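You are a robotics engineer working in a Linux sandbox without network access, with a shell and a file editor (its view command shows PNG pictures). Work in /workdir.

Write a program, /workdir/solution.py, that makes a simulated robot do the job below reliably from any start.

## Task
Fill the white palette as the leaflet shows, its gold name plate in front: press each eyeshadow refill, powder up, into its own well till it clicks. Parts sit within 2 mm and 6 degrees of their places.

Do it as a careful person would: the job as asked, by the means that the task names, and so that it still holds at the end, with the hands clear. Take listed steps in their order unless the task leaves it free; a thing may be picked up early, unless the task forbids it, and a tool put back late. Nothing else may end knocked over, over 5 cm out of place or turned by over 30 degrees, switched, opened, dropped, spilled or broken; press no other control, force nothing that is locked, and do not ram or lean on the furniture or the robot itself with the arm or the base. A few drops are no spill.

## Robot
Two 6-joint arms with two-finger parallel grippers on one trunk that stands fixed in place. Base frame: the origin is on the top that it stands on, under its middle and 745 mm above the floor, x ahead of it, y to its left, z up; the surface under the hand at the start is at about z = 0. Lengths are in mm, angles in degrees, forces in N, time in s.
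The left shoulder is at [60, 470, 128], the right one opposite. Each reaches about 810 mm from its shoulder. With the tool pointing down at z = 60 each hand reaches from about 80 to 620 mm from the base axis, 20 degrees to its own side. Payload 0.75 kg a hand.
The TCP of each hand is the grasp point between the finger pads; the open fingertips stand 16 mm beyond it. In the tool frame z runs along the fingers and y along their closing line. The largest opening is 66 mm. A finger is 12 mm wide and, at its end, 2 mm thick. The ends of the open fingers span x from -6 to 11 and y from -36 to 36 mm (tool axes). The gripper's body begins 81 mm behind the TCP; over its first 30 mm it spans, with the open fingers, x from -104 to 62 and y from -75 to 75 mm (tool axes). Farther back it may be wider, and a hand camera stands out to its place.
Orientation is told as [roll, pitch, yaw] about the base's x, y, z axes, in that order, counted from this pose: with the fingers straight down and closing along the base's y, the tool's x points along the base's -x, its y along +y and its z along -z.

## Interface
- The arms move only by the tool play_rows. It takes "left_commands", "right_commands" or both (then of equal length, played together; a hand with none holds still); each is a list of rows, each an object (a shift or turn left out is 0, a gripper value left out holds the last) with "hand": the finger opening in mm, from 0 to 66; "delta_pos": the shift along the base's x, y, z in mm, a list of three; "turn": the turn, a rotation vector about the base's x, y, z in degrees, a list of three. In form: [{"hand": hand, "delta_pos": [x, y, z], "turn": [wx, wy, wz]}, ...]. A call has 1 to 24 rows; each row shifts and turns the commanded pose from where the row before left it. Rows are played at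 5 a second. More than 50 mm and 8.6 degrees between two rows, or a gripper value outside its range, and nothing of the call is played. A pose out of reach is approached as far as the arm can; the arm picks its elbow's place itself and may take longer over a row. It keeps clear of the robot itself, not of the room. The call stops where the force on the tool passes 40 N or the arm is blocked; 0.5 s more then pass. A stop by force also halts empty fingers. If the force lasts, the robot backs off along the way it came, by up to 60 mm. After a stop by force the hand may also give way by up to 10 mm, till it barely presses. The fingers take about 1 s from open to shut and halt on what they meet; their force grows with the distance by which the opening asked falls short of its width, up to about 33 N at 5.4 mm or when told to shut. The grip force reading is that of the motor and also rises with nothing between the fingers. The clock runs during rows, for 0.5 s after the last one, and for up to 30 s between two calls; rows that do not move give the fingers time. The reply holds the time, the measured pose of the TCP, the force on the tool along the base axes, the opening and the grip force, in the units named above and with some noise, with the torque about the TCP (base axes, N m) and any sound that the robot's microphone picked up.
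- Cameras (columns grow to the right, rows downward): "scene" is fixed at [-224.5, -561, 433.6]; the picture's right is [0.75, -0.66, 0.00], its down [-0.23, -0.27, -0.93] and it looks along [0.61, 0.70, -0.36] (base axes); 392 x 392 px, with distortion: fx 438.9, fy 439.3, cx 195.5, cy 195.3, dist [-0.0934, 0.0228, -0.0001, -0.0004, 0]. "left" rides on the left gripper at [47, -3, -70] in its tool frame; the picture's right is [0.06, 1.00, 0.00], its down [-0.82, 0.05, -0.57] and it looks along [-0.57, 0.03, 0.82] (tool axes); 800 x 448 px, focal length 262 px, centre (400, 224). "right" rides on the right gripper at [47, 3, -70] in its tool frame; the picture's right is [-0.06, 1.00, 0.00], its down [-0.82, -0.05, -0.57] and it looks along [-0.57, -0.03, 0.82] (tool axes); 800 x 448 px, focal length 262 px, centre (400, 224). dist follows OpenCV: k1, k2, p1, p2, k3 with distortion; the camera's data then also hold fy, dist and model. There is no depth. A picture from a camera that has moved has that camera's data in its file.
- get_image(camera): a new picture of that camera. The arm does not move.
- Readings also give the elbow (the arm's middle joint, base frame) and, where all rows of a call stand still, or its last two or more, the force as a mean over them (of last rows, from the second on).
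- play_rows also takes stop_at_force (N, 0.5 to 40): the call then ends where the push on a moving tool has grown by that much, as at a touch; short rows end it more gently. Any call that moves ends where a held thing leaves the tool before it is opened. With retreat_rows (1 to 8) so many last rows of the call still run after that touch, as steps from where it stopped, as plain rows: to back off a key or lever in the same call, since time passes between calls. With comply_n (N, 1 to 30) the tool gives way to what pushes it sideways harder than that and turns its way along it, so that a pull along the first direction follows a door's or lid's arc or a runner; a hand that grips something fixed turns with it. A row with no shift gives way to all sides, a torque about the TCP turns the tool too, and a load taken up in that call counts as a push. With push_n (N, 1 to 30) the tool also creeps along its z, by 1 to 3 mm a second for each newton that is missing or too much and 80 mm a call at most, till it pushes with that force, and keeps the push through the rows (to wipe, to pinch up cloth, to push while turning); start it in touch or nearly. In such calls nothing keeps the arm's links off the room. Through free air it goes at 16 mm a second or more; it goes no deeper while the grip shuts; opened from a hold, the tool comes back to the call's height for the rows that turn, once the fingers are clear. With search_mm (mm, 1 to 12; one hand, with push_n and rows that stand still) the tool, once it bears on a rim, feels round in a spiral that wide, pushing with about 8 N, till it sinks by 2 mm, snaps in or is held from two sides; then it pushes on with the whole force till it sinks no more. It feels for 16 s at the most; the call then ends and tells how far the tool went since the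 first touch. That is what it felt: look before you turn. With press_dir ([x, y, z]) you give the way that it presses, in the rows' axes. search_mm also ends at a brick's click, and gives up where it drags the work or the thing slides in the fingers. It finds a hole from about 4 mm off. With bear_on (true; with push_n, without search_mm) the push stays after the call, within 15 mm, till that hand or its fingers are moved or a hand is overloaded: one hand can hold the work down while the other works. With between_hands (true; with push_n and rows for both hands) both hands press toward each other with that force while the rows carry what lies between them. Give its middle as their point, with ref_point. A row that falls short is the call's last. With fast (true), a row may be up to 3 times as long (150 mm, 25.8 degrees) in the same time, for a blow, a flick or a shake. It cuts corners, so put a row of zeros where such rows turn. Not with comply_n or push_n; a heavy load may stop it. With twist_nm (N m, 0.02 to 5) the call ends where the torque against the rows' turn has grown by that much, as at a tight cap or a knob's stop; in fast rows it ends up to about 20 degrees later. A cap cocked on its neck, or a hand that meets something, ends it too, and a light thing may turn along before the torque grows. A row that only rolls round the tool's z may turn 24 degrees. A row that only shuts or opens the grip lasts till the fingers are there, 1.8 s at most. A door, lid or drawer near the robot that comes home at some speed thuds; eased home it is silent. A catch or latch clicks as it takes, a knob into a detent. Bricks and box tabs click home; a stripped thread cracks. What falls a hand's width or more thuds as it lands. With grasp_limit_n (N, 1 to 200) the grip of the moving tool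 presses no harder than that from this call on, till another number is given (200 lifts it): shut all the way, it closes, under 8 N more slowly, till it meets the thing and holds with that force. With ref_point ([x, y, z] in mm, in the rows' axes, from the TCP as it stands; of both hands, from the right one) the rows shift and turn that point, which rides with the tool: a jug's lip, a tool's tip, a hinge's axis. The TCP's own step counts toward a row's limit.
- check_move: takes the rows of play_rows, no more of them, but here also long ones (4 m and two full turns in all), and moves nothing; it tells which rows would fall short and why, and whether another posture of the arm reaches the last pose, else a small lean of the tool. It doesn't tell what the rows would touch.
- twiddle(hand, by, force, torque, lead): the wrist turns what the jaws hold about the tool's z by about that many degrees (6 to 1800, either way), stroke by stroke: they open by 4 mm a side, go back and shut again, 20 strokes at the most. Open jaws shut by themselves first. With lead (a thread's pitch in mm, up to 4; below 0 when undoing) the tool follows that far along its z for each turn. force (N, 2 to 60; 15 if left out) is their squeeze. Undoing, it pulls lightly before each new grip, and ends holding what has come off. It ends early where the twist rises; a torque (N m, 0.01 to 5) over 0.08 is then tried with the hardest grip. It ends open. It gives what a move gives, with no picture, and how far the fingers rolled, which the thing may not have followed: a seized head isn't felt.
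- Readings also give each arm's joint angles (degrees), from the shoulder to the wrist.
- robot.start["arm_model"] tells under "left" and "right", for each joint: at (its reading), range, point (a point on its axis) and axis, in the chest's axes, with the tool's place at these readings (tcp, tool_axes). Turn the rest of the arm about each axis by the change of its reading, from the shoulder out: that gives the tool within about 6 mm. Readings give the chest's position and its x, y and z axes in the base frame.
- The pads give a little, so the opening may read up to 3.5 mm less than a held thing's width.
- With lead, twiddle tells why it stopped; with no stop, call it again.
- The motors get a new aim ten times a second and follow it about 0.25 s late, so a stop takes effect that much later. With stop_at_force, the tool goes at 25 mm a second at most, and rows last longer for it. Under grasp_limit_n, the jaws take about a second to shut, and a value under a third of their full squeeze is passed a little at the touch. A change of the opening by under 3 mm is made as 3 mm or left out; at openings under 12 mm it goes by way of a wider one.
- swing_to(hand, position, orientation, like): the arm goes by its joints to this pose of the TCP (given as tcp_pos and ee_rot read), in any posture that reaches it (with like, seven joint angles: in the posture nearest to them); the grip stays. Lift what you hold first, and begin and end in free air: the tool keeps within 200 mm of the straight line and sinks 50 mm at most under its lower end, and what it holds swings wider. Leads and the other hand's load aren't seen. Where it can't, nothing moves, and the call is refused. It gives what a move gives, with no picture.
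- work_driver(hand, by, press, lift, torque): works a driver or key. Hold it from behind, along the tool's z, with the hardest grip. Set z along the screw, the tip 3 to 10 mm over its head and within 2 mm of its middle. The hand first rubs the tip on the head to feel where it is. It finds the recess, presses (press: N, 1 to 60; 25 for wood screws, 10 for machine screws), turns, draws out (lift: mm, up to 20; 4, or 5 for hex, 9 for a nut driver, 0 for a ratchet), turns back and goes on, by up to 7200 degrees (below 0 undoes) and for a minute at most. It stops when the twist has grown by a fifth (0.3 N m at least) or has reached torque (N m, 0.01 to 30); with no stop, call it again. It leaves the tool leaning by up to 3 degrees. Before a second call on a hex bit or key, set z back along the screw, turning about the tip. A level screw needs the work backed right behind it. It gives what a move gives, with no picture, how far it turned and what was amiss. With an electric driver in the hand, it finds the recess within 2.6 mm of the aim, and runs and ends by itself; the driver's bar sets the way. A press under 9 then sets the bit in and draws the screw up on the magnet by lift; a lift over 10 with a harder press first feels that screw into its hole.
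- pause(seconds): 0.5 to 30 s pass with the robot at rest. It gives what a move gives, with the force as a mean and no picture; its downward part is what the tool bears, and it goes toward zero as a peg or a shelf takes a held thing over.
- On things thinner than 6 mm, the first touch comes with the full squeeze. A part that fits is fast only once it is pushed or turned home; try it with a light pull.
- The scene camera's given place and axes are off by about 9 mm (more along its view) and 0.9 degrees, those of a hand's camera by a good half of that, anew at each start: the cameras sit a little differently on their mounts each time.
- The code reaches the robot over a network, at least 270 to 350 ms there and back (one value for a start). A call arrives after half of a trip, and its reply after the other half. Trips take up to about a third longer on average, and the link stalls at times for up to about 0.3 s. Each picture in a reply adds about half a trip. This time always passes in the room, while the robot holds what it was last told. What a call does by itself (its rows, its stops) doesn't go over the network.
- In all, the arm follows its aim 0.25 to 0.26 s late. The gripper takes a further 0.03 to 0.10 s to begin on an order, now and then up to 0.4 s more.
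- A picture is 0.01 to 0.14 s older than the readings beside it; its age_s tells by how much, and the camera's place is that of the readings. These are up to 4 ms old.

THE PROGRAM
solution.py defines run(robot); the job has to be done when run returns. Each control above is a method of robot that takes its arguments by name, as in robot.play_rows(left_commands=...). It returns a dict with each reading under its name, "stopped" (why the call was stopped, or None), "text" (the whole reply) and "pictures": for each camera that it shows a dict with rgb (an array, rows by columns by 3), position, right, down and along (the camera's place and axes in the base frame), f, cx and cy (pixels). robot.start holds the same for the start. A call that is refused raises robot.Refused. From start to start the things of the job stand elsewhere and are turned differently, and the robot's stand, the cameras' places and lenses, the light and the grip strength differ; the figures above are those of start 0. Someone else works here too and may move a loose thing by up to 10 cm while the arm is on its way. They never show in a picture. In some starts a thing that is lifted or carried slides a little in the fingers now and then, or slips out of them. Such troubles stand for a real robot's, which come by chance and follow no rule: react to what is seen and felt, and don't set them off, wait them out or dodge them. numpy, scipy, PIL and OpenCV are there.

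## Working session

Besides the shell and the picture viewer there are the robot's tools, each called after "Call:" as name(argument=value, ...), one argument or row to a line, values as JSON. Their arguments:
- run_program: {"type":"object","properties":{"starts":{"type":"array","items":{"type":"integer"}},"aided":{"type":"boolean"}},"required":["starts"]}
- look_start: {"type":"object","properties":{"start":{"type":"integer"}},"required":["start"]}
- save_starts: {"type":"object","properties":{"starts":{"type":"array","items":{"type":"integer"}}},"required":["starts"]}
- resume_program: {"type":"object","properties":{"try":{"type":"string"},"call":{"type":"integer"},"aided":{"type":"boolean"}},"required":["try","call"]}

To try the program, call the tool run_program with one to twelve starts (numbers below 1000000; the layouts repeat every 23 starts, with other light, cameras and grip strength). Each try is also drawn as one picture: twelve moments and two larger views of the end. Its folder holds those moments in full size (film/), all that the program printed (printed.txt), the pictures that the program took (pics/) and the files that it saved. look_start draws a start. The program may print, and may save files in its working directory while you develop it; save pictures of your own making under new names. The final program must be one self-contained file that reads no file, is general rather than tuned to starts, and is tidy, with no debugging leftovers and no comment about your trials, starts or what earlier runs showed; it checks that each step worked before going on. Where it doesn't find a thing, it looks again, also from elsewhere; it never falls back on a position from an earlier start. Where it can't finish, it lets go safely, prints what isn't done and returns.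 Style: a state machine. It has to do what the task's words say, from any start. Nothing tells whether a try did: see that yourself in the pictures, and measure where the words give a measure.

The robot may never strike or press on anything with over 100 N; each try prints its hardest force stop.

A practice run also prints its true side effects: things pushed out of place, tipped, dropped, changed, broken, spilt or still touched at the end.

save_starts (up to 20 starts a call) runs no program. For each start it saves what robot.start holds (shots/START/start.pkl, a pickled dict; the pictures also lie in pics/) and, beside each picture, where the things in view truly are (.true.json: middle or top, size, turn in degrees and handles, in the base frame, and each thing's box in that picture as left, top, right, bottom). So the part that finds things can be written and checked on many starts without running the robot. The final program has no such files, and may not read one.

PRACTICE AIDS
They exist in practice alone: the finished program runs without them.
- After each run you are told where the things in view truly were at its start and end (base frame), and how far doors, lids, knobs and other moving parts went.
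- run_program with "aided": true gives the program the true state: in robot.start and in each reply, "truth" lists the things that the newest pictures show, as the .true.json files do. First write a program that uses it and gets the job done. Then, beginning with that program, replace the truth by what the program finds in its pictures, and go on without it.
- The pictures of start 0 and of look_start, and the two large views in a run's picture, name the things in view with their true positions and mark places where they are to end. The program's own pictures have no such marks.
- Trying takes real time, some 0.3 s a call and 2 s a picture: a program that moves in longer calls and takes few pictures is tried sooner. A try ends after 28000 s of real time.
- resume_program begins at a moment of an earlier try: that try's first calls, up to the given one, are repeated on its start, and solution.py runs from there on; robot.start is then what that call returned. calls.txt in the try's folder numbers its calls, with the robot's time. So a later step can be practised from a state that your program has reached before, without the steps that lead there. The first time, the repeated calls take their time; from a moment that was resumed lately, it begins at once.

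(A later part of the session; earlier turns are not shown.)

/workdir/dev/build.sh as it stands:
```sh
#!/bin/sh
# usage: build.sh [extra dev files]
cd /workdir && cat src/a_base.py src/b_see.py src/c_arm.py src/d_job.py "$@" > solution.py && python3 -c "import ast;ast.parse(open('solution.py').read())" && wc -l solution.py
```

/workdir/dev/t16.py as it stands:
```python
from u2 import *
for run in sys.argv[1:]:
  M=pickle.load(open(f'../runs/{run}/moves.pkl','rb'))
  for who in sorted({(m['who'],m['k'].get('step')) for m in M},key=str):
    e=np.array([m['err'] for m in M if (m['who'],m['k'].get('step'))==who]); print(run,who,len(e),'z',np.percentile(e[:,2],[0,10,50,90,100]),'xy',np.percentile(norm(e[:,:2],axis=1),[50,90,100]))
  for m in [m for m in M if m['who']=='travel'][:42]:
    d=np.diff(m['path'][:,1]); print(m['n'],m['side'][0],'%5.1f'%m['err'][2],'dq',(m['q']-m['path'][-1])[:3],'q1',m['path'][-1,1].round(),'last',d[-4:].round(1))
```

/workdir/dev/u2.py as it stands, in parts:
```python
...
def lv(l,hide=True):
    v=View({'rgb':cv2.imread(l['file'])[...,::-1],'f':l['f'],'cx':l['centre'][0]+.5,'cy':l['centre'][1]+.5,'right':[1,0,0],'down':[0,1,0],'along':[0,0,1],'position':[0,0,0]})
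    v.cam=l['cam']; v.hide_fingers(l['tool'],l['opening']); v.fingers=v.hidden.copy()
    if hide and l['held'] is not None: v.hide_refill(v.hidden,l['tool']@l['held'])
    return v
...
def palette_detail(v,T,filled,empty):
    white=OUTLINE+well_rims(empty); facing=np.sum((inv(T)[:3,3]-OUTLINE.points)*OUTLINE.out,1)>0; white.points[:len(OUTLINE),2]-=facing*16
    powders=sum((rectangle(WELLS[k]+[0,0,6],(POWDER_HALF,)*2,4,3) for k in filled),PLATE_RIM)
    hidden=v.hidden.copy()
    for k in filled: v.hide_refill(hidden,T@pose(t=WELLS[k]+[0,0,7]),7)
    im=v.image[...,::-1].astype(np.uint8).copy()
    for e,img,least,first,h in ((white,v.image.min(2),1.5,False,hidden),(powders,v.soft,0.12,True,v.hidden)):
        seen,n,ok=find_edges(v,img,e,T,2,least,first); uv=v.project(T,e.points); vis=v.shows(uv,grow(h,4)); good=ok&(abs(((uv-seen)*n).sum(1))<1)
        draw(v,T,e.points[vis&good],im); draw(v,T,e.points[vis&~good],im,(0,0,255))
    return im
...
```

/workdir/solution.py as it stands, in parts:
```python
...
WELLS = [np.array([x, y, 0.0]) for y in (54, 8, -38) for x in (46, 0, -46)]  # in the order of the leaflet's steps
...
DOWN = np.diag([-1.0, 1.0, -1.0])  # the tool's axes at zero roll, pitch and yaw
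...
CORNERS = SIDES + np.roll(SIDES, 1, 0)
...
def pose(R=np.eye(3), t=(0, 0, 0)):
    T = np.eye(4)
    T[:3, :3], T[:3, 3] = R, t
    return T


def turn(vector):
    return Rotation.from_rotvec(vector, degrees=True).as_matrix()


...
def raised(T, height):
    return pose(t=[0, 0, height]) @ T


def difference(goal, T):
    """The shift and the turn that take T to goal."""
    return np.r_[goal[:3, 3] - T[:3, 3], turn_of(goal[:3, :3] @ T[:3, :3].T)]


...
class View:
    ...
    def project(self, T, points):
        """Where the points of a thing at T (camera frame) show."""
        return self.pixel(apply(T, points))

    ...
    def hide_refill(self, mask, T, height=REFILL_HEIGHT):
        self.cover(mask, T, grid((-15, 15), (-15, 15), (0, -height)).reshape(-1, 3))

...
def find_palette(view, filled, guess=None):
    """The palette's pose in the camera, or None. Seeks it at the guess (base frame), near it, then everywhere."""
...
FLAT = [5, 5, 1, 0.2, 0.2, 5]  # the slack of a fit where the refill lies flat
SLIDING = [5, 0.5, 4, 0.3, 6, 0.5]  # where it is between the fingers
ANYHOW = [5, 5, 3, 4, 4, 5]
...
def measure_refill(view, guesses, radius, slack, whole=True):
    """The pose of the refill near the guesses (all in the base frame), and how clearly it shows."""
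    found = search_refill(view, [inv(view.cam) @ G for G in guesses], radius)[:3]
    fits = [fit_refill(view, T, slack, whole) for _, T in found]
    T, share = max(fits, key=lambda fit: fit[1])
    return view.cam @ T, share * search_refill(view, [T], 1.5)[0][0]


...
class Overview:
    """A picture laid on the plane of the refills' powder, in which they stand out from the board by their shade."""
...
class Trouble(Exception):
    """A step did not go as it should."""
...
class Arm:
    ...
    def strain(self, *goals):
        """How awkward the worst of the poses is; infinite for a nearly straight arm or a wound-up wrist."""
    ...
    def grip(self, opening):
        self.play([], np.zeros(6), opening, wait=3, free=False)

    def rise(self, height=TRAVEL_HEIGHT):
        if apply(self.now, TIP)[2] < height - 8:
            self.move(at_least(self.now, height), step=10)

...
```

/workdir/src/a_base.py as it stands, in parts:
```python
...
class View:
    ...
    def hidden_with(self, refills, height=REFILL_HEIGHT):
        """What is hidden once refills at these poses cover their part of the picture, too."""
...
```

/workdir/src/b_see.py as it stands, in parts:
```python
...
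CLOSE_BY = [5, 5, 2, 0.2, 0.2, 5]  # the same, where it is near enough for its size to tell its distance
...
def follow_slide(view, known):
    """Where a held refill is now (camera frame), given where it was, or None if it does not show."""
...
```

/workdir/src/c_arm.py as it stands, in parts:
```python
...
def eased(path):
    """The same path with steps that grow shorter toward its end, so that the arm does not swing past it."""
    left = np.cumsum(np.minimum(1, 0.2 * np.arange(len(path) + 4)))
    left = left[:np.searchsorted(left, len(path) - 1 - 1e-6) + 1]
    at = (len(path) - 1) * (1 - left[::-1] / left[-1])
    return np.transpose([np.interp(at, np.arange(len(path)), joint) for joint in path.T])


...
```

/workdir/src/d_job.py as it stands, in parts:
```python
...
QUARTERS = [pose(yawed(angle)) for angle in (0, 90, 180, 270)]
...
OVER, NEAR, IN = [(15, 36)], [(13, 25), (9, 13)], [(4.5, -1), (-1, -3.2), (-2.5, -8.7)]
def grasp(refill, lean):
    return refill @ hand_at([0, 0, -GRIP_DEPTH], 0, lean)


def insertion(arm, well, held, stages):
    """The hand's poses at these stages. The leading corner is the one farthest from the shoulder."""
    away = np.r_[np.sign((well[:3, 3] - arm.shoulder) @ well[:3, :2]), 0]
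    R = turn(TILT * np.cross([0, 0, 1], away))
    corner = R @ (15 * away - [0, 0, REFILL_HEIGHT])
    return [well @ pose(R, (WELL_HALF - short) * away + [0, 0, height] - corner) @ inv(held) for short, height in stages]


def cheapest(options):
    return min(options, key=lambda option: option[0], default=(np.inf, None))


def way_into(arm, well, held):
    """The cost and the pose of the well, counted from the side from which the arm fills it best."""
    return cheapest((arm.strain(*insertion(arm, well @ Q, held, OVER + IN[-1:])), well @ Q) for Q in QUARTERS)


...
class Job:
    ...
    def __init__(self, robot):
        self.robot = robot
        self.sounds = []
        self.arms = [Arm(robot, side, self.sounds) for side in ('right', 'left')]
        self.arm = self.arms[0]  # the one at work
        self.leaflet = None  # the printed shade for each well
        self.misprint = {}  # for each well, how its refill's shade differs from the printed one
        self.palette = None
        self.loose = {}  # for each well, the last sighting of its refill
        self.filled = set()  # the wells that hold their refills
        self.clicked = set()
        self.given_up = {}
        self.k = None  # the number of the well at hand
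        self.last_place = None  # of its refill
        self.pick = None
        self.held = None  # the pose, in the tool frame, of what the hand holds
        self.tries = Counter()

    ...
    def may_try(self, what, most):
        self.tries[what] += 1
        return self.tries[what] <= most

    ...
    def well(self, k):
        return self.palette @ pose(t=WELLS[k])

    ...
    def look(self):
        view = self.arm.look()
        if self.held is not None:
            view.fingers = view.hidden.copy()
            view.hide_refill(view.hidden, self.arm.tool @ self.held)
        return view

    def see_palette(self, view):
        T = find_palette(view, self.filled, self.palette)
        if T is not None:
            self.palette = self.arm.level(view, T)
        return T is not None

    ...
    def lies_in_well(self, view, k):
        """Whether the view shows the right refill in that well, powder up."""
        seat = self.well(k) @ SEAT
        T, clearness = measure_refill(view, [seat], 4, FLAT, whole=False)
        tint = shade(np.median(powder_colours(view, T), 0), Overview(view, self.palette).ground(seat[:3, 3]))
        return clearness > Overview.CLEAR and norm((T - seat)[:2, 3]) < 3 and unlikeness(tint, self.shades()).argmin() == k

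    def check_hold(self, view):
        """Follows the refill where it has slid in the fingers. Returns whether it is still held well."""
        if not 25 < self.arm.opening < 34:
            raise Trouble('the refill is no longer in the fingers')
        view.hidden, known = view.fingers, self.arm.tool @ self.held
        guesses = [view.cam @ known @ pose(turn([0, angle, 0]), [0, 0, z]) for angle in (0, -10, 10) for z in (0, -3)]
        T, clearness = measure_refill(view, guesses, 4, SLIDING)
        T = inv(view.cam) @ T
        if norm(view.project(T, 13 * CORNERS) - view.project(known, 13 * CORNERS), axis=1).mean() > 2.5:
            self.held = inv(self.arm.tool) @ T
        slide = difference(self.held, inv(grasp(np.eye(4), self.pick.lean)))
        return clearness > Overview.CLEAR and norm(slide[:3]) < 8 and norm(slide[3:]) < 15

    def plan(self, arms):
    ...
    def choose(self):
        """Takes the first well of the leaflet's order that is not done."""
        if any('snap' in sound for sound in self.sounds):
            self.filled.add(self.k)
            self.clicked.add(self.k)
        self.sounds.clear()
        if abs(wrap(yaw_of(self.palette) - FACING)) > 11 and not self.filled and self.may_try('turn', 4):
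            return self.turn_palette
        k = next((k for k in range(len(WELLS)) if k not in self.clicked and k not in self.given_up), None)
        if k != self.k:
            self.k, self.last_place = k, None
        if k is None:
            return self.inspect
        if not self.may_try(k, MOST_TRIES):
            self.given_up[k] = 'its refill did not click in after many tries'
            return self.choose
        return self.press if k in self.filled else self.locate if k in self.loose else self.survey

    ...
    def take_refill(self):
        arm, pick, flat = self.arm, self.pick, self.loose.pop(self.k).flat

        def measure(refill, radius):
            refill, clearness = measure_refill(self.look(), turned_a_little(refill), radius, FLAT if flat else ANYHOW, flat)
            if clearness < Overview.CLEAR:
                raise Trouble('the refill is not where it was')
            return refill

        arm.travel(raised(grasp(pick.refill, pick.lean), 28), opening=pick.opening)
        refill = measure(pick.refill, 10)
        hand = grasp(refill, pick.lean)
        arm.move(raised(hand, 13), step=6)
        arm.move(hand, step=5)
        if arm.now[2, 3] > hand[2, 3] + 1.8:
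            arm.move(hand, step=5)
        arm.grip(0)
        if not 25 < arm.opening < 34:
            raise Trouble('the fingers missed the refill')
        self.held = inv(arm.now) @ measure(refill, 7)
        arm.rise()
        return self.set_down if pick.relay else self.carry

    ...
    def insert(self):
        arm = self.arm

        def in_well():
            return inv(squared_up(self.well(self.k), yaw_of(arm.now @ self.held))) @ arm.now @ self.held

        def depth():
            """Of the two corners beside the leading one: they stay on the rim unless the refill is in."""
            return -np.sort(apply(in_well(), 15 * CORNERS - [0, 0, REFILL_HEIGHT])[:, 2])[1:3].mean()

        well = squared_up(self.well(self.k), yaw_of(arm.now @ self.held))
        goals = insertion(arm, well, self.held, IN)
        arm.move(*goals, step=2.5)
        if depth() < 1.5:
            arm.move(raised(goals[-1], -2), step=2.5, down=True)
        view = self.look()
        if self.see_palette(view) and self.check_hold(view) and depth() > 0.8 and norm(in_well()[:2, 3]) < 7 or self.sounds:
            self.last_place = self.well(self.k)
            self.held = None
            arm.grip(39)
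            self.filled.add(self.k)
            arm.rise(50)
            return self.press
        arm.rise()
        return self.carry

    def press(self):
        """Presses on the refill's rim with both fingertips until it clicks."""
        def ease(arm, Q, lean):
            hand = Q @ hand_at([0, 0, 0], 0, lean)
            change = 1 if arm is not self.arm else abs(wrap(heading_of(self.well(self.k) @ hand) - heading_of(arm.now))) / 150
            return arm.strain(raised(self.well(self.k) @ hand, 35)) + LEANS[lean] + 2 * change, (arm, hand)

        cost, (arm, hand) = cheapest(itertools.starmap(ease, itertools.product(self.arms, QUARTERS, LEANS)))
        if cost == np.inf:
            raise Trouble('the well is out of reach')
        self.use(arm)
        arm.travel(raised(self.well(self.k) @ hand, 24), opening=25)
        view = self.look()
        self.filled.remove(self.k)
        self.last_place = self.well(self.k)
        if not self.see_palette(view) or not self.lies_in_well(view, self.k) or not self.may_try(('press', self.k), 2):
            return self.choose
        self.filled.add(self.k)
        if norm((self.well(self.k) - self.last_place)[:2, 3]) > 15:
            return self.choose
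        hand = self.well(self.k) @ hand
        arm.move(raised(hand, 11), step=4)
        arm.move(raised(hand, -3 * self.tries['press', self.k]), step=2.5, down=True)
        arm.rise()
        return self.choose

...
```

```bash
cd /workdir; cat > dev/ed.py <<'EOF'
def sub(path, pairs):
    path='/workdir/src/'+path
    s=open(path).read()
    for a,b in pairs:
        assert s.count(a)==1,(path,s.count(a),a)
        s=s.replace(a,b)
    open(path,'w').write(s)
EOF
cd dev; python3 - <<'EOF'
from ed import sub
sub('d_job.py',[
('''def insertion(arm''','''def between_fingers(held):
    """A refill's pose in the tool frame once the fingers have centred and squared it."""
    pitch = np.degrees(np.arctan2(-held[0, 2], -held[2, 2]))
    return pose(turn([0, pitch, 0]) @ DOWN, held[:3, 3] * [1, 0, 1])


def insertion(arm'''),
('''    return cheapest((arm.strain(*insertion(arm, well @ Q, held, OVER + IN[-1:])), well @ Q) for Q in QUARTERS)
''','''    def strain(side):
        over, down = insertion(arm, side, held, OVER + IN[-1:])
        return arm.strain(over, down, raised(down, 25))

    return cheapest((strain(well @ Q), well @ Q) for Q in QUARTERS)
'''),
('''            view.fingers = view.hidden.copy()
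            view.hide_refill(view.hidden, self.arm.tool @ self.held)
''','''            view.hidden = view.hidden_with([self.arm.tool @ self.held])
'''),
('''        T = find_palette(view, self.filled, self.palette)
''','''        astray = {self.k} if self.held is None and self.k not in self.loose else set()
        T = find_palette(view, self.filled, set(range(len(WELLS))) - self.filled - astray, self.palette)
'''),
('''        view.hidden, known = view.fingers, self.arm.tool @ self.held
        guesses = [view.cam @ known @ pose(turn([0, angle, 0]), [0, 0, z]) for angle in (0, -10, 10) for z in (0, -3)]
        T, clearness = measure_refill(view, guesses, 4, SLIDING)
        T = inv(view.cam) @ T
        if norm(view.project(T, 13 * CORNERS) - view.project(known, 13 * CORNERS), axis=1).mean() > 2.5:
            self.held = inv(self.arm.tool) @ T
        slide = difference(self.held, inv(grasp(np.eye(4), self.pick.lean)))
        return clearness > Overview.CLEAR and norm(slide[:3]) < 8 and norm(slide[3:]) < 15
''','''        T = follow_slide(view, self.arm.tool @ self.held)
        if T is None:
            return False
        self.held = between_fingers(inv(self.arm.tool) @ T)
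        slide = difference(self.held, inv(grasp(np.eye(4), self.pick.lean)))
        return norm(slide[:3]) < 9 and norm(slide[3:]) < 15
'''),
('''        if not 25 < self.arm.opening < 34:
            raise Trouble('the refill is no longer in the fingers')''','''        if not self.holds_refill():
            raise Trouble('the refill is no longer in the fingers')'''),
('''    def check_hold(self, view):''','''    def holds_refill(self):
        return self.arm.shut and 25 < self.arm.opening < 34

    def heard_click(self):
        return any('snap' in sound for sound in self.sounds)

    def check_hold(self, view):'''),
('''        if any('snap' in sound for sound in self.sounds):
            self.filled''','''        if self.heard_click():
            self.filled'''),
('''radius, FLAT if flat else ANYHOW, flat)''','''radius, CLOSE_BY if flat else ANYHOW, flat)'''),
('''        if not 25 < arm.opening < 34:
            raise Trouble('the fingers missed the refill')
        self.held = inv(arm.now) @ measure(refill, 7)
''','''        if not self.holds_refill():
            raise Trouble('the fingers missed the refill')
        self.held = between_fingers(inv(arm.now) @ measure(refill, 7))
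'''),
('''< 7 or self.sounds:''','''< 7 or self.heard_click():'''),
('''        self.filled.remove(self.k)
        self.last_place = self.well(self.k)
        if not self.see_palette(view) or not self.lies_in_well(view, self.k) or not self.may_try(('press', self.k), 2):
            return self.choose
        self.filled.add(self.k)
''','''        self.last_place = self.well(self.k)
        if not self.see_palette(view) or not self.lies_in_well(view, self.k) or not self.may_try(('press', self.k), 2):
            self.filled.remove(self.k)
            return self.choose
'''),
('''        arm = self.arm
        if self.held is not None and 25 < arm.opening < 34 and self.may_try(('keep', self.k), 3):
            arm.rise()
            return self.set_down
''','''        if self.held is not None:
            self.arm.grip(0)
            if self.holds_refill() and self.may_try(('keep', self.k), 3):
                self.arm.rise()
                return self.set_down
'''),
])
EOF
cd ..; dev/build.sh dev/spy.py; python3 - <<'EOF'
exec(open('/workdir/solution.py').read().split('# ================= practice')[0])
for n in (2,3,5,12): print(eased(np.arange(n)[:,None]*1.)[:,0].round(2))
EOF
sed -i 's/v.fingers=v.hidden.copy()//; s/if hide and l\[.held.\] is not None: v.hide_refill(v.hidden,l\[.tool.\]@l\[.held.\])/if hide and l["held"] is not None: v.hidden=v.hidden_with([l["tool"]@l["held"]])/; s/    hidden=v.hidden.copy()/    hidden=v.hidden_with([T@pose(t=WELLS[k]+[0,0,7]) for k in filled],7)/; /for k in filled: v.hide_refill/d' dev/u2.py; cat dev/t6.py
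```

```text
1386 solution.py
[0.   0.5  0.83 1.  ]
[0.  0.8 1.4 1.8 2. ]
[0.  1.  2.  2.8 3.4 3.8 4. ]
[ 0.   1.   2.   3.   4.   5.   6.   7.   8.   9.   9.8 10.4 10.8 11. ]
from u2 import *
leaf=np.median(np.load('leaf.npy'),0)+[.03,.05,.19]
G={n:[] for n in names}; F=[]
for s in (27,35,44,56,64,74):
    for r in pickle.load(open(f'../runs/019_start{s}/log.pkl','rb')):
        v=mkview(r); tr=r[6]; t=tr['white refill palette']; TP=pose(yawed(t['yaw']),[*t['centre'][:2],25])
        t0=time.time(); T0=find_palette(v,(),None); t1=time.time(); T=find_palette(v,(),TP); t2=time.time()
        print(s,r[0],read_leaflet(v) is not None,[None if X is None else round(wrap(yaw_of(v.cam@X)-t['yaw']),1) for X in (T0,T)],'%.1f %.1f'%(t1-t0,t2-t1),end=' ')
        if T is not None: v.cam=TP@inv(T)
        t0=time.time(); o=Overview(v,TP); fs=o.on_board(); dt=time.time()-t0; got=set()
        for f in fs:
            d={n:norm(f.pose[:2,3]-tr[n+' eyeshadow refill']['centre'][:2]) for n in names}; n=min(d,key=d.get)
            if d[n]<14: G[n].append([*f.shade,f.clearness,d[n],unlikeness(f.shade,leaf[names.index(n)]),np.sort(unlikeness(f.shade,leaf))[1]]); got.add(n)
            else: print('FALSE',f.pose[:3,3],f.shade,f.clearness)
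        vis=[n for n in names if v.shows(v.project(inv(v.cam)@pose(yawed(tr[n+' eyeshadow refill']['yaw']),[*tr[n+' eyeshadow refill']['centre'][:2],22]),15*CORNERS),v.hidden).all() and norm(v.cam[:3,3]-tr[n+' eyeshadow refill']['centre'])<400]
        print(len(o.patches()),len(fs),'missed',set(vis)-got,'%.1f'%dt,[(names[k],x.pose[:3,3]) for k in (0,2,6) for x in o.astray(leaf[k]) if gap(TP,PALETTE_HALF,x.pose[:3,3])<0])
for k,n in enumerate(names):
    g=np.array(G[n]); print(n,len(g),'shade',np.median(g[:,:3],0),g[:,:3].std(0),'clear',np.percentile(g[:,3],[0,10,50]),'err',np.percentile(g[:,4],[50,90,100]),'unlike',g[:,5].max().round(2),g[:,6].min().round(2))
```

```bash
cd /workdir/dev; sed -i 's/find_palette(v,(),None)/find_palette(v,(),range(9),None)/; s/find_palette(v,(),TP)/find_palette(v,(),range(9),TP)/' t6.py; timeout 560 python3 t6.py > t6.out 2>&1; grep -c . t6.out; grep -E "FALSE" t6.out | cut -c1-200; tail -9 t6.out | cut -c1-200; grep -v FALSE t6.out | head -40 | cut -c1-160
```

```text
45
gold 9 shade [ 0.27  0.61 -0.07] [0.01 0.02 0.03] clear [0.53 0.59 0.83] err [0.8  1.27 1.31] unlike 0.37 2.14
pink 8 shade [ 0.5  -0.1   0.09] [0.01 0.   0.01] clear [0.56 0.61 0.92] err [0.26 1.64 3.45] unlike 0.37 2.17
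cream 11 shade [0.08 0.12 0.19] [0.01 0.01 0.04] clear [0.95 1.05 1.27] err [1.41 2.77 7.65] unlike 0.41 2.43
purple 10 shade [ 0.45 -0.48 -0.23] [0.01 0.01 0.04] clear [0.48 0.64 0.88] err [0.93 1.87 2.03] unlike 0.43 2.13
red 21 shade [ 1.08 -0.08 -0.27] [0.02 0.   0.02] clear [0.54 0.64 0.8 ] err [0.46 0.91 1.29] unlike 0.24 2.39
orange 13 shade [ 0.68  0.43 -0.13] [0.01 0.01 0.03] clear [0.58 0.62 0.7 ] err [0.69 1.37 1.58] unlike 0.49 1.96
black 12 shade [ 0.03 -0.01 -0.44] [0.   0.   0.01] clear [0.65 0.87 1.  ] err [0.37 0.75 0.75] unlike 0.36 1.95
brown 19 shade [ 0.35  0.15 -0.34] [0.01 0.01 0.04] clear [0.55 0.63 0.82] err [1.3  2.35 6.75] unlike 0.48 2.12
teal 8 shade [-0.82 -0.01 -0.19] [0.01 0.   0.01] clear [0.53 0.53 0.6 ] err [0.22 0.83 0.99] unlike 0.18 5.91
27 right True [np.float64(-1.7), np.float64(-1.7)] 1.1 0.2 5 4 missed set() 0.5 []
27 left False [np.float64(-2.5), np.float64(-2.5)] 1.0 0.0 5 5 missed set() 0.5 []
27 right True [np.float64(-1.7), np.float64(-1.7)] 1.2 0.2 5 4 missed set() 0.6 []
27 left False [np.float64(-2.5), np.float64(-2.5)] 1.1 0.0 5 4 missed set() 0.5 []
27 right True [np.float64(-1.7), np.float64(-1.7)] 1.1 0.0 3 2 missed set() 0.3 []
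27 left False [np.float64(-2.5), np.float64(-2.5)] 1.1 0.0 3 2 missed set() 0.3 []
35 right True [np.float64(0.6), np.float64(0.6)] 1.1 0.0 4 4 missed set() 0.4 []
35 left True [np.float64(2.5), np.float64(2.5)] 1.0 0.2 8 5 missed set() 0.6 []
35 right False [np.float64(0.5), np.float64(0.5)] 1.1 0.0 4 1 missed set() 0.4 []
35 left True [np.float64(2.5), np.float64(2.5)] 1.0 0.2 6 2 missed set() 0.5 []
35 right False [None, None] 1.1 1.3 3 2 missed set() 0.3 []
35 left False [None, np.float64(2.5)] 1.0 0.2 3 2 missed set() 0.3 []
44 right True [np.float64(3.0), np.float64(3.0)] 1.0 0.0 7 4 missed set() 0.6 []
44 left False [np.float64(1.1), np.float64(1.1)] 1.1 0.2 12 5 missed set() 0.9 []
44 right True [None, np.float64(3.3)] 1.1 0.0 4 2 missed set() 0.4 []
44 left False [None, np.float64(1.2)] 1.1 0.2 8 3 missed {'brown'} 0.8 []
44 right True [None, np.float64(3.0)] 1.1 0.2 4 2 missed set() 0.4 []
44 left False [None, np.float64(1.1)] 1.1 0.2 6 2 missed set() 0.7 []
56 left False [None, np.float64(3.0)] 1.1 0.2 10 5 missed set() 1.1 []
56 right True [None, np.float64(-0.4)] 1.2 0.2 5 5 missed set() 0.7 []
56 left False [np.float64(3.2), np.float64(3.2)] 1.2 0.0 9 3 missed set() 0.8 []
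56 right True [np.float64(-0.9), np.float64(-0.9)] 1.1 0.2 8 4 missed set() 0.8 []
56 left False [np.float64(3.1), np.float64(3.1)] 1.0 0.0 10 2 missed set() 0.9 []
56 right True [np.float64(-1.0), np.float64(-1.0)] 1.0 0.2 4 2 missed set() 0.4 []
64 left False [np.float64(1.9), np.float64(1.9)] 1.0 0.2 6 5 missed set() 0.6 []
64 right True [None, np.float64(0.5)] 1.1 0.0 6 4 missed set() 0.6 []
64 left False [np.float64(2.1), np.float64(2.1)] 1.0 0.2 14 2 missed set() 1.4 []
64 right True [np.float64(0.6), np.float64(0.6)] 1.0 0.0 4 3 missed set() 0.4 []
64 left False [np.float64(1.9), np.float64(1.9)] 1.1 0.2 4 2 missed set() 0.4 []
64 right True [None, None] 1.0 1.2 2 2 missed set() 0.2 []
74 right True [np.float64(-0.6), np.float64(-0.6)] 1.0 0.2 5 4 missed set() 0.4 []
74 left True [np.float64(1.5), np.float64(1.5)] 1.1 0.2 8 6 missed set() 0.7 []
74 right True [None, np.float64(-0.8)] 1.0 0.2 4 1 missed set() 0.4 []
74 left True [None, np.float64(1.5)] 1.0 0.2 7 2 missed set() 0.7 []
74 right True [None, np.float64(-0.6)] 1.0 0.2 3 2 missed set() 0.3 []
74 left False [None, np.float64(1.5)] 1.0 0.2 3 2 missed set() 0.3 []
gold 9 shade [ 0.27  0.61 -0.07] [0.01 0.02 0.03] clear [0.53 0.59 0.83] err [0.8  1.27 1.31] unlike 0.37 2.14
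pink 8 shade [ 0.5  -0.1   0.09] [0.01 0.   0.01] clear [0.56 0.61 0.92] err [0.26 1.64 3.45] unlike 0.37 2.17
cream 11 shade [0.08 0.12 0.19] [0.01 0.01 0.04] clear [0.95 1.05 1.27] err [1.41 2.77 7.65] unlike 0.41 2.43
purple 10 shade [ 0.45 -0.48 -0.23] [0.01 0.01 0.04] clear [0.48 0.64 0.88] err [0.93 1.87 2.03] unlike 0.43 2.13
```

Call:
run_program(
  starts=[10,19,8],
  aided=true,
)

```text
start 10: the program ran to its end; ended at 536 s after 271 calls; force stops 0; side effects: none; picture: runs/021_start10/film.png
truly, at the start (base frame, mm): white refill palette middle [296.0, 125.0, 17.0], turned 76.0 degrees; cream eyeshadow refill middle [368.0, -95.0, 16.0], turned -149.0 degrees; pink eyeshadow refill middle [245.0, 265.0, 16.0], turned -90.0 degrees; gold eyeshadow refill middle [245.0, -45.0, 16.0], turned -90.0 degrees; orange eyeshadow refill middle [365.0, 335.0, 16.0], turned -90.0 degrees; red eyeshadow refill middle [353.0, 264.0, 16.0], turned 92.0 degrees; purple eyeshadow refill middle [245.0, -115.0, 16.0], turned -90.0 degrees; teal eyeshadow refill middle [245.0, 335.0, 16.0], turned -90.0 degrees; brown eyeshadow refill middle [365.0, -45.0, 16.0], turned -90.0 degrees; black eyeshadow refill middle [305.0, 300.0, 16.0], turned -90.0 degrees; grey work board middle [325.0, 110.0, 5.0], turned -90.0 degrees; palette leaflet middle [592.0, 110.0, 133.0], turned -90.0 degrees
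truly, at the end (base frame, mm): white refill palette middle [315.0, 96.0, 17.0], turned -93.0 degrees; cream eyeshadow refill middle [372.0, 139.0, 25.0], turned -93.0 degrees; pink eyeshadow refill middle [369.0, 94.0, 25.0], turned -3.0 degrees; gold eyeshadow refill middle [367.0, 48.0, 25.0], turned -93.0 degrees; orange eyeshadow refill middle [326.0, 142.0, 25.0], turned 178.0 degrees; red eyeshadow refill middle [323.0, 96.0, 25.0], turned -3.0 degrees; purple eyeshadow refill middle [321.0, 50.0, 25.0], turned -93.0 degrees; teal eyeshadow refill middle [280.0, 144.0, 25.0], turned 178.0 degrees; brown eyeshadow refill middle [277.0, 98.0, 25.0], turned -93.0 degrees; black eyeshadow refill middle [275.0, 52.0, 25.0], turned 177.0 degrees; grey work board middle [326.0, 109.0, 5.0], turned -90.0 degrees
All refills have clicked into their wells.
calls 271 t 536 cpu 37

start 19: the program ran to its end; ended at 532 s after 271 calls; force stops 0; side effects: none; picture: runs/021_start19/film.png
truly, at the start (base frame, mm): white refill palette middle [283.0, 134.0, 17.0], turned 160.0 degrees; cream eyeshadow refill middle [365.0, -115.0, 16.0], turned -90.0 degrees; pink eyeshadow refill middle [245.0, 265.0, 16.0], turned -90.0 degrees; gold eyeshadow refill middle [237.0, -29.0, 16.0], turned 122.0 degrees; orange eyeshadow refill middle [365.0, 335.0, 16.0], turned -90.0 degrees; red eyeshadow refill middle [365.0, 265.0, 16.0], turned -90.0 degrees; purple eyeshadow refill middle [253.0, -132.0, 16.0], turned -175.0 degrees; teal eyeshadow refill middle [256.0, 348.0, 16.0], turned 105.0 degrees; brown eyeshadow refill middle [365.0, -45.0, 16.0], turned -90.0 degrees; black eyeshadow refill middle [305.0, 300.0, 16.0], turned -90.0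 degrees; grey work board middle [325.0, 110.0, 5.0], turned -90.0 degrees; palette leaflet middle [592.0, 110.0, 133.0], turned -90.0 degrees
truly, at the end (base frame, mm): white refill palette middle [294.0, 103.0, 17.0], turned 164.0 degrees; cream eyeshadow refill middle [323.0, 38.0, 25.0], turned -107.0 degrees; pink eyeshadow refill middle [279.0, 51.0, 25.0], turned -106.0 degrees; gold eyeshadow refill middle [235.0, 64.0, 25.0], turned 74.0 degrees; orange eyeshadow refill middle [336.0, 82.0, 25.0], turned -107.0 degrees; red eyeshadow refill middle [292.0, 95.0, 25.0], turned -107.0 degrees; purple eyeshadow refill middle [248.0, 108.0, 25.0], turned 164.0 degrees; teal eyeshadow refill middle [349.0, 126.0, 25.0], turned 74.0 degrees; brown eyeshadow refill middle [305.0, 139.0, 25.0], turned -18.0 degrees; black eyeshadow refill middle [260.0, 152.0, 25.0], turned -107.0 degrees; grey work board middle [325.0, 109.0, 5.0], turned -90.0 degrees
turn_palette: the palette is out of reach
turn_palette: the palette is out of reach
turn_palette: the palette is out of reach
turn_palette: the palette is out of reach
All refills have clicked into their wells.
calls 271 t 532 cpu 34

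start 8: the program ran to its end; ended at 544 s after 260 calls; force stops 0; side effects: none; picture: runs/021_start8/film.png
truly, at the start (base frame, mm): white refill palette middle [297.0, 60.0, 17.0], turned -90.0 degrees; cream eyeshadow refill middle [365.0, -165.0, 16.0], turned -90.0 degrees; pink eyeshadow refill middle [245.0, 215.0, 16.0], turned -90.0 degrees; gold eyeshadow refill middle [245.0, -95.0, 16.0], turned -90.0 degrees; orange eyeshadow refill middle [365.0, 285.0, 16.0], turned -90.0 degrees; red eyeshadow refill middle [365.0, 215.0, 16.0], turned -90.0 degrees; purple eyeshadow refill middle [245.0, -165.0, 16.0], turned -90.0 degrees; teal eyeshadow refill middle [245.0, 285.0, 16.0], turned -90.0 degrees; brown eyeshadow refill middle [368.0, -84.0, 16.0], turned 178.0 degrees; black eyeshadow refill middle [305.0, 250.0, 16.0], turned -90.0 degrees; grey work board middle [325.0, 60.0, 5.0], turned -90.0 degrees; palette leaflet middle [592.0, 60.0, 133.0], turned -90.0 degrees
truly, at the end (base frame, mm): white refill palette middle [321.0, 56.0, 17.0], turned -91.0 degrees; cream eyeshadow refill middle [375.0, 101.0, 25.0], turned -91.0 degrees; pink eyeshadow refill middle [375.0, 55.0, 25.0], turned -90.0 degrees; gold eyeshadow refill middle [374.0, 9.0, 25.0], turned -91.0 degrees; orange eyeshadow refill middle [329.0, 102.0, 25.0], turned 179.0 degrees; red eyeshadow refill middle [329.0, 56.0, 25.0], turned 179.0 degrees; purple eyeshadow refill middle [328.0, 10.0, 25.0], turned -91.0 degrees; teal eyeshadow refill middle [283.0, 103.0, 25.0], turned -179.0 degrees; brown eyeshadow refill middle [283.0, 57.0, 25.0], turned 179.0 degrees; black eyeshadow refill middle [282.0, 11.0, 25.0], turned 178.0 degrees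; grey work board middle [326.0, 60.0, 5.0], turned -90.0 degrees
All refills have clicked into their wells.
calls 260 t 544 cpu 35
```

```bash
cd /workdir; cat > dev/sm.sh <<'EOF'
#!/bin/sh
# short state summary of runs
for r in "$@"; do echo "== $r"; python3 - "$r" <<'PY'
import sys,re
out=[];last=None
for l in open(f'/workdir/runs/{sys.argv[1]}/trace.txt'):
    m=re.match(r'\[(\d+) (\d+)s\] (\w+) (\w*) (\w+)',l)
    if m:
        if m[4]!=last: out.append(f'\n{m[4]}[{m[1]}]:'); last=m[4]
        out.append({'take_refill':'take','locate':'loc','insert':'ins'}.get(m[3],m[3].upper() if m[3] not in('carry','press') else m[3])+('' if m[3] not in('take_refill','press') else '/'+m[5][0]))
    elif 'TROUBLE' in l or 'REFUSED' in l: out.append('<'+l.strip()[:110]+'>')
    elif 'heard' in l: out.append(re.search(r"heard: ([^']*)",l)[1])
    elif re.match(r'\s+pal \d+ False',l): out.append('nopal'+l.split()[1])
    elif re.match(r'\s+hold False',l): out.append('NOHOLD')
    elif re.match(r'\s+lies \w+ False',l): out.append('nolies')
    elif re.match(r'\s+plan \(',l):
        p=l.split('(')[1].replace("'",'').replace(')','').split(', '); s=f'({p[2]},{p[3]}{p[4].strip()[:1]})'
        if out[-1][0]=='(': out[-1]=s
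        else: out.append(s)
print(' '.join(out))
PY
done
EOF
chmod +x dev/sm.sh; dev/sm.sh 021_start10 021_start19 021_start8; cd dev; for r in 10 19 8; do python3 replay.py ../runs/021_start$r >/dev/null; done; python3 t16.py 021_start10 021_start19 021_start8 | grep start
```

```text
== 021_start10

[0]: BEGIN nopal0 SURVEY TURN_PALETTE 
gold[17]: loc (0,44) nopal19 (0,44) take/l carry ins press/l snap 
pink[39]: loc (0,44) take/l carry NOHOLD SET_DOWN NOHOLD loc (0,44) nopal58 (0,44) take/l carry ins press/l snap 
cream[79]: loc (24,44) nopal81 (24,44) take/l carry ins nopal94 carry ins press/l snap 
purple[108]: loc (24,44) nopal111 (24,44) take/l carry ins press/l snap 
red[131]: loc (0,44) take/l carry ins press/l snap 
orange[153]: loc (0,44) nopal155 (0,44) take/l carry ins press/l snap 
black[175]: loc (0,44) take/l carry ins carry ins carry ins carry ins press/l snap 
brown[221]: loc (12,44) nopal223 (12,44) take/l carry ins press/l snap 
teal[244]: loc (0,44) nopal246 (0,44) take/l carry ins press/l snap 
[266]: INSPECT nolies FINISH
== 021_start19

[0]: BEGIN nopal0 SURVEY TURN_PALETTE <TROUBLE the palette is out of reach> RECOVER SURVEY TURN_PALETTE <TROUBLE the palette is out of reach> RECOVER SURVEY TURN_PALETTE <TROUBLE the palette is out of reach> RECOVER SURVEY TURN_PALETTE <TROUBLE the palette is out of reach> RECOVER SURVEY 
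gold[11]: loc (0,44) take/l carry ins carry ins carry ins carry ins carry SET_DOWN nopal55 loc (0,44) nopal61 (0,44) take/l carry ins press/l press/l snap 
pink[87]: loc (0,44) take/l carry ins press/l snap 
cream[109]: loc (12,44) take/r carry ins press/r snap 
purple[133]: loc (24,44) nopal136 (24,44) take/l carry ins press/l snap 
red[157]: loc (0,44) take/l carry ins press/l snap 
orange[179]: loc (0,44) nopal181 (0,44) take/l carry ins press/l snap 
black[201]: loc (0,44) take/l carry ins press/l snap 
brown[223]: loc (12,44) nopal225 (12,44) take/l carry ins press/l snap 
teal[246]: loc (0,44) nopal248 (0,44) take/l carry ins press/l snap 
[268]: INSPECT FINISH
== 021_start8

[0]: BEGIN nopal0 nopal0 SURVEY 
gold[9]: loc (12,44) nolies SURVEY loc (24,44) take/r carry ins press/r snap 
pink[37]: loc (0,44) take/l carry ins carry ins press/l snap 
cream[69]: loc (0,44r) take/r SET_DOWN loc (12,44) nopal88 (12,44) take/l carry ins press/l snap 
purple[108]: loc (12,44) take/r carry ins press/r snap 
red[132]: loc (0,44) take/l carry ins press/l snap 
orange[155]: loc (0,44) nopal157 (0,44) take/l carry ins press/l snap 
black[178]: loc (0,44) loc (0,44) take/l carry ins press/l snap 
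brown[202]: loc (24,44) take/r carry ins press/r snap 
teal[226]: loc (0,44) loc (0,44) nopal231 (0,44) take/l carry nopal240 SEEK_PALETTE carry ins press/l snap 
[255]: INSPECT nolies FINISH
021_start10 ('carry', 5) 13 z [-7.43 -7.24 -6.24  0.17  0.43] xy [2.71 3.97 5.29]
021_start10 ('insert', 2.5) 18 z [1.27 1.36 3.01 6.29 7.  ] xy [2.72 3.64 4.05]
021_start10 ('let_go', 4) 2 z [-1.04 -0.75  0.41  1.57  1.86] xy [1.39 1.69 1.77]
021_start10 ('press', 2.5) 9 z [8.05 8.49 8.68 8.98 9.18] xy [1.22 1.67 1.91]
021_start10 ('press', 4) 9 z [-4.91 -4.85 -4.39  1.54  6.95] xy [1.86 2.56 3.19]
021_start10 ('rise', 10) 34 z [-2.77 -0.81  2.56  3.95  4.75] xy [1.61 3.8  4.52]
021_start10 ('take_refill', 5) 10 z [-1.65 -1.09  0.23  0.55  0.78] xy [0.69 1.15 2.02]
021_start10 ('take_refill', 6) 10 z [-0.73 -0.68  0.07  2.09  2.28] xy [0.95 1.68 2.5 ]
021_start10 ('travel', 28) 53 z [-15.54 -11.46   1.95   8.67  16.49] xy [2.12 3.48 3.96]
021_start10 ('turn_palette', 10) 1 z [-1.5 -1.5 -1.5 -1.5 -1.5] xy [0.65 0.65 0.65]
021_start10 ('turn_palette', 5) 1 z [0.36 0.36 0.36 0.36 0.36] xy [0.86 0.86 0.86]
021_start10 ('turn_palette', 6) 1 z [-0.44 -0.44 -0.44 -0.44 -0.44] xy [1.1 1.1 1.1]
021_start19 ('carry', 5) 13 z [-5.6  -5.02 -2.03 -0.07 -0.05] xy [2.43 4.1  4.22]
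021_start19 ('insert', 2.5) 17 z [0.75 1.09 2.2  5.02 5.58] xy [3.13 3.96 4.4 ]
021_start19 ('let_go', 4) 1 z [-0.4 -0.4 -0.4 -0.4 -0.4] xy [1.84 1.84 1.84]
021_start19 ('press', 2.5) 10 z [ 8.27  8.46  8.57  9.63 11.63] xy [1.49 2.   2.03]
021_start19 ('press', 4) 10 z [-4.7  -4.37 -3.61  0.26  0.49] xy [1.85 2.44 2.5 ]
021_start19 ('rise', 10) 34 z [-2.74 -1.55  1.98  4.38  5.33] xy [1.5  3.48 4.44]
021_start19 ('take_refill', 5) 13 z [-3.27 -1.64 -0.38  3.33  6.09] xy [1.15 1.5  2.16]
021_start19 ('take_refill', 6) 10 z [-6.91 -4.66 -1.63  0.51  1.12] xy [1.25 2.21 3.57]
021_start19 ('travel', 28) 56 z [-20.09  -9.55   1.51   8.89  17.12] xy [1.89 3.26 4.3 ]
021_start8 ('carry', 5) 10 z [-6.1  -4.13 -0.07  0.71  0.97] xy [1.6  2.55 2.63]
021_start8 ('insert', 2.5) 16 z [0.47 1.92 3.07 4.27 5.32] xy [2.09 3.5  4.49]
021_start8 ('let_go', 4) 1 z [1.58 1.58 1.58 1.58 1.58] xy [0.63 0.63 0.63]
021_start8 ('press', 2.5) 9 z [8.74 8.96 9.27 9.8  9.92] xy [1.34 1.91 1.93]
021_start8 ('press', 4) 9 z [-4.82 -4.79 -4.49 -2.63 -1.23] xy [1.79 2.34 2.72]
021_start8 ('rise', 10) 30 z [-2.32 -0.98  2.26  4.77  5.71] xy [1.09 2.25 2.94]
021_start8 ('seek_palette', None) 1 z [6.11 6.11 6.11 6.11 6.11] xy [2.76 2.76 2.76]
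021_start8 ('take_refill', 5) 10 z [-1.19 -0.65 -0.29  0.67  0.75] xy [0.75 1.03 1.45]
021_start8 ('take_refill', 6) 10 z [-4.37 -1.46 -0.22  0.42  0.43] xy [0.61 1.15 2.  ]
021_start8 ('travel', 28) 63 z [-20.7  -12.45   0.89  11.88  18.19] xy [1.84 3.18 4.48]
```

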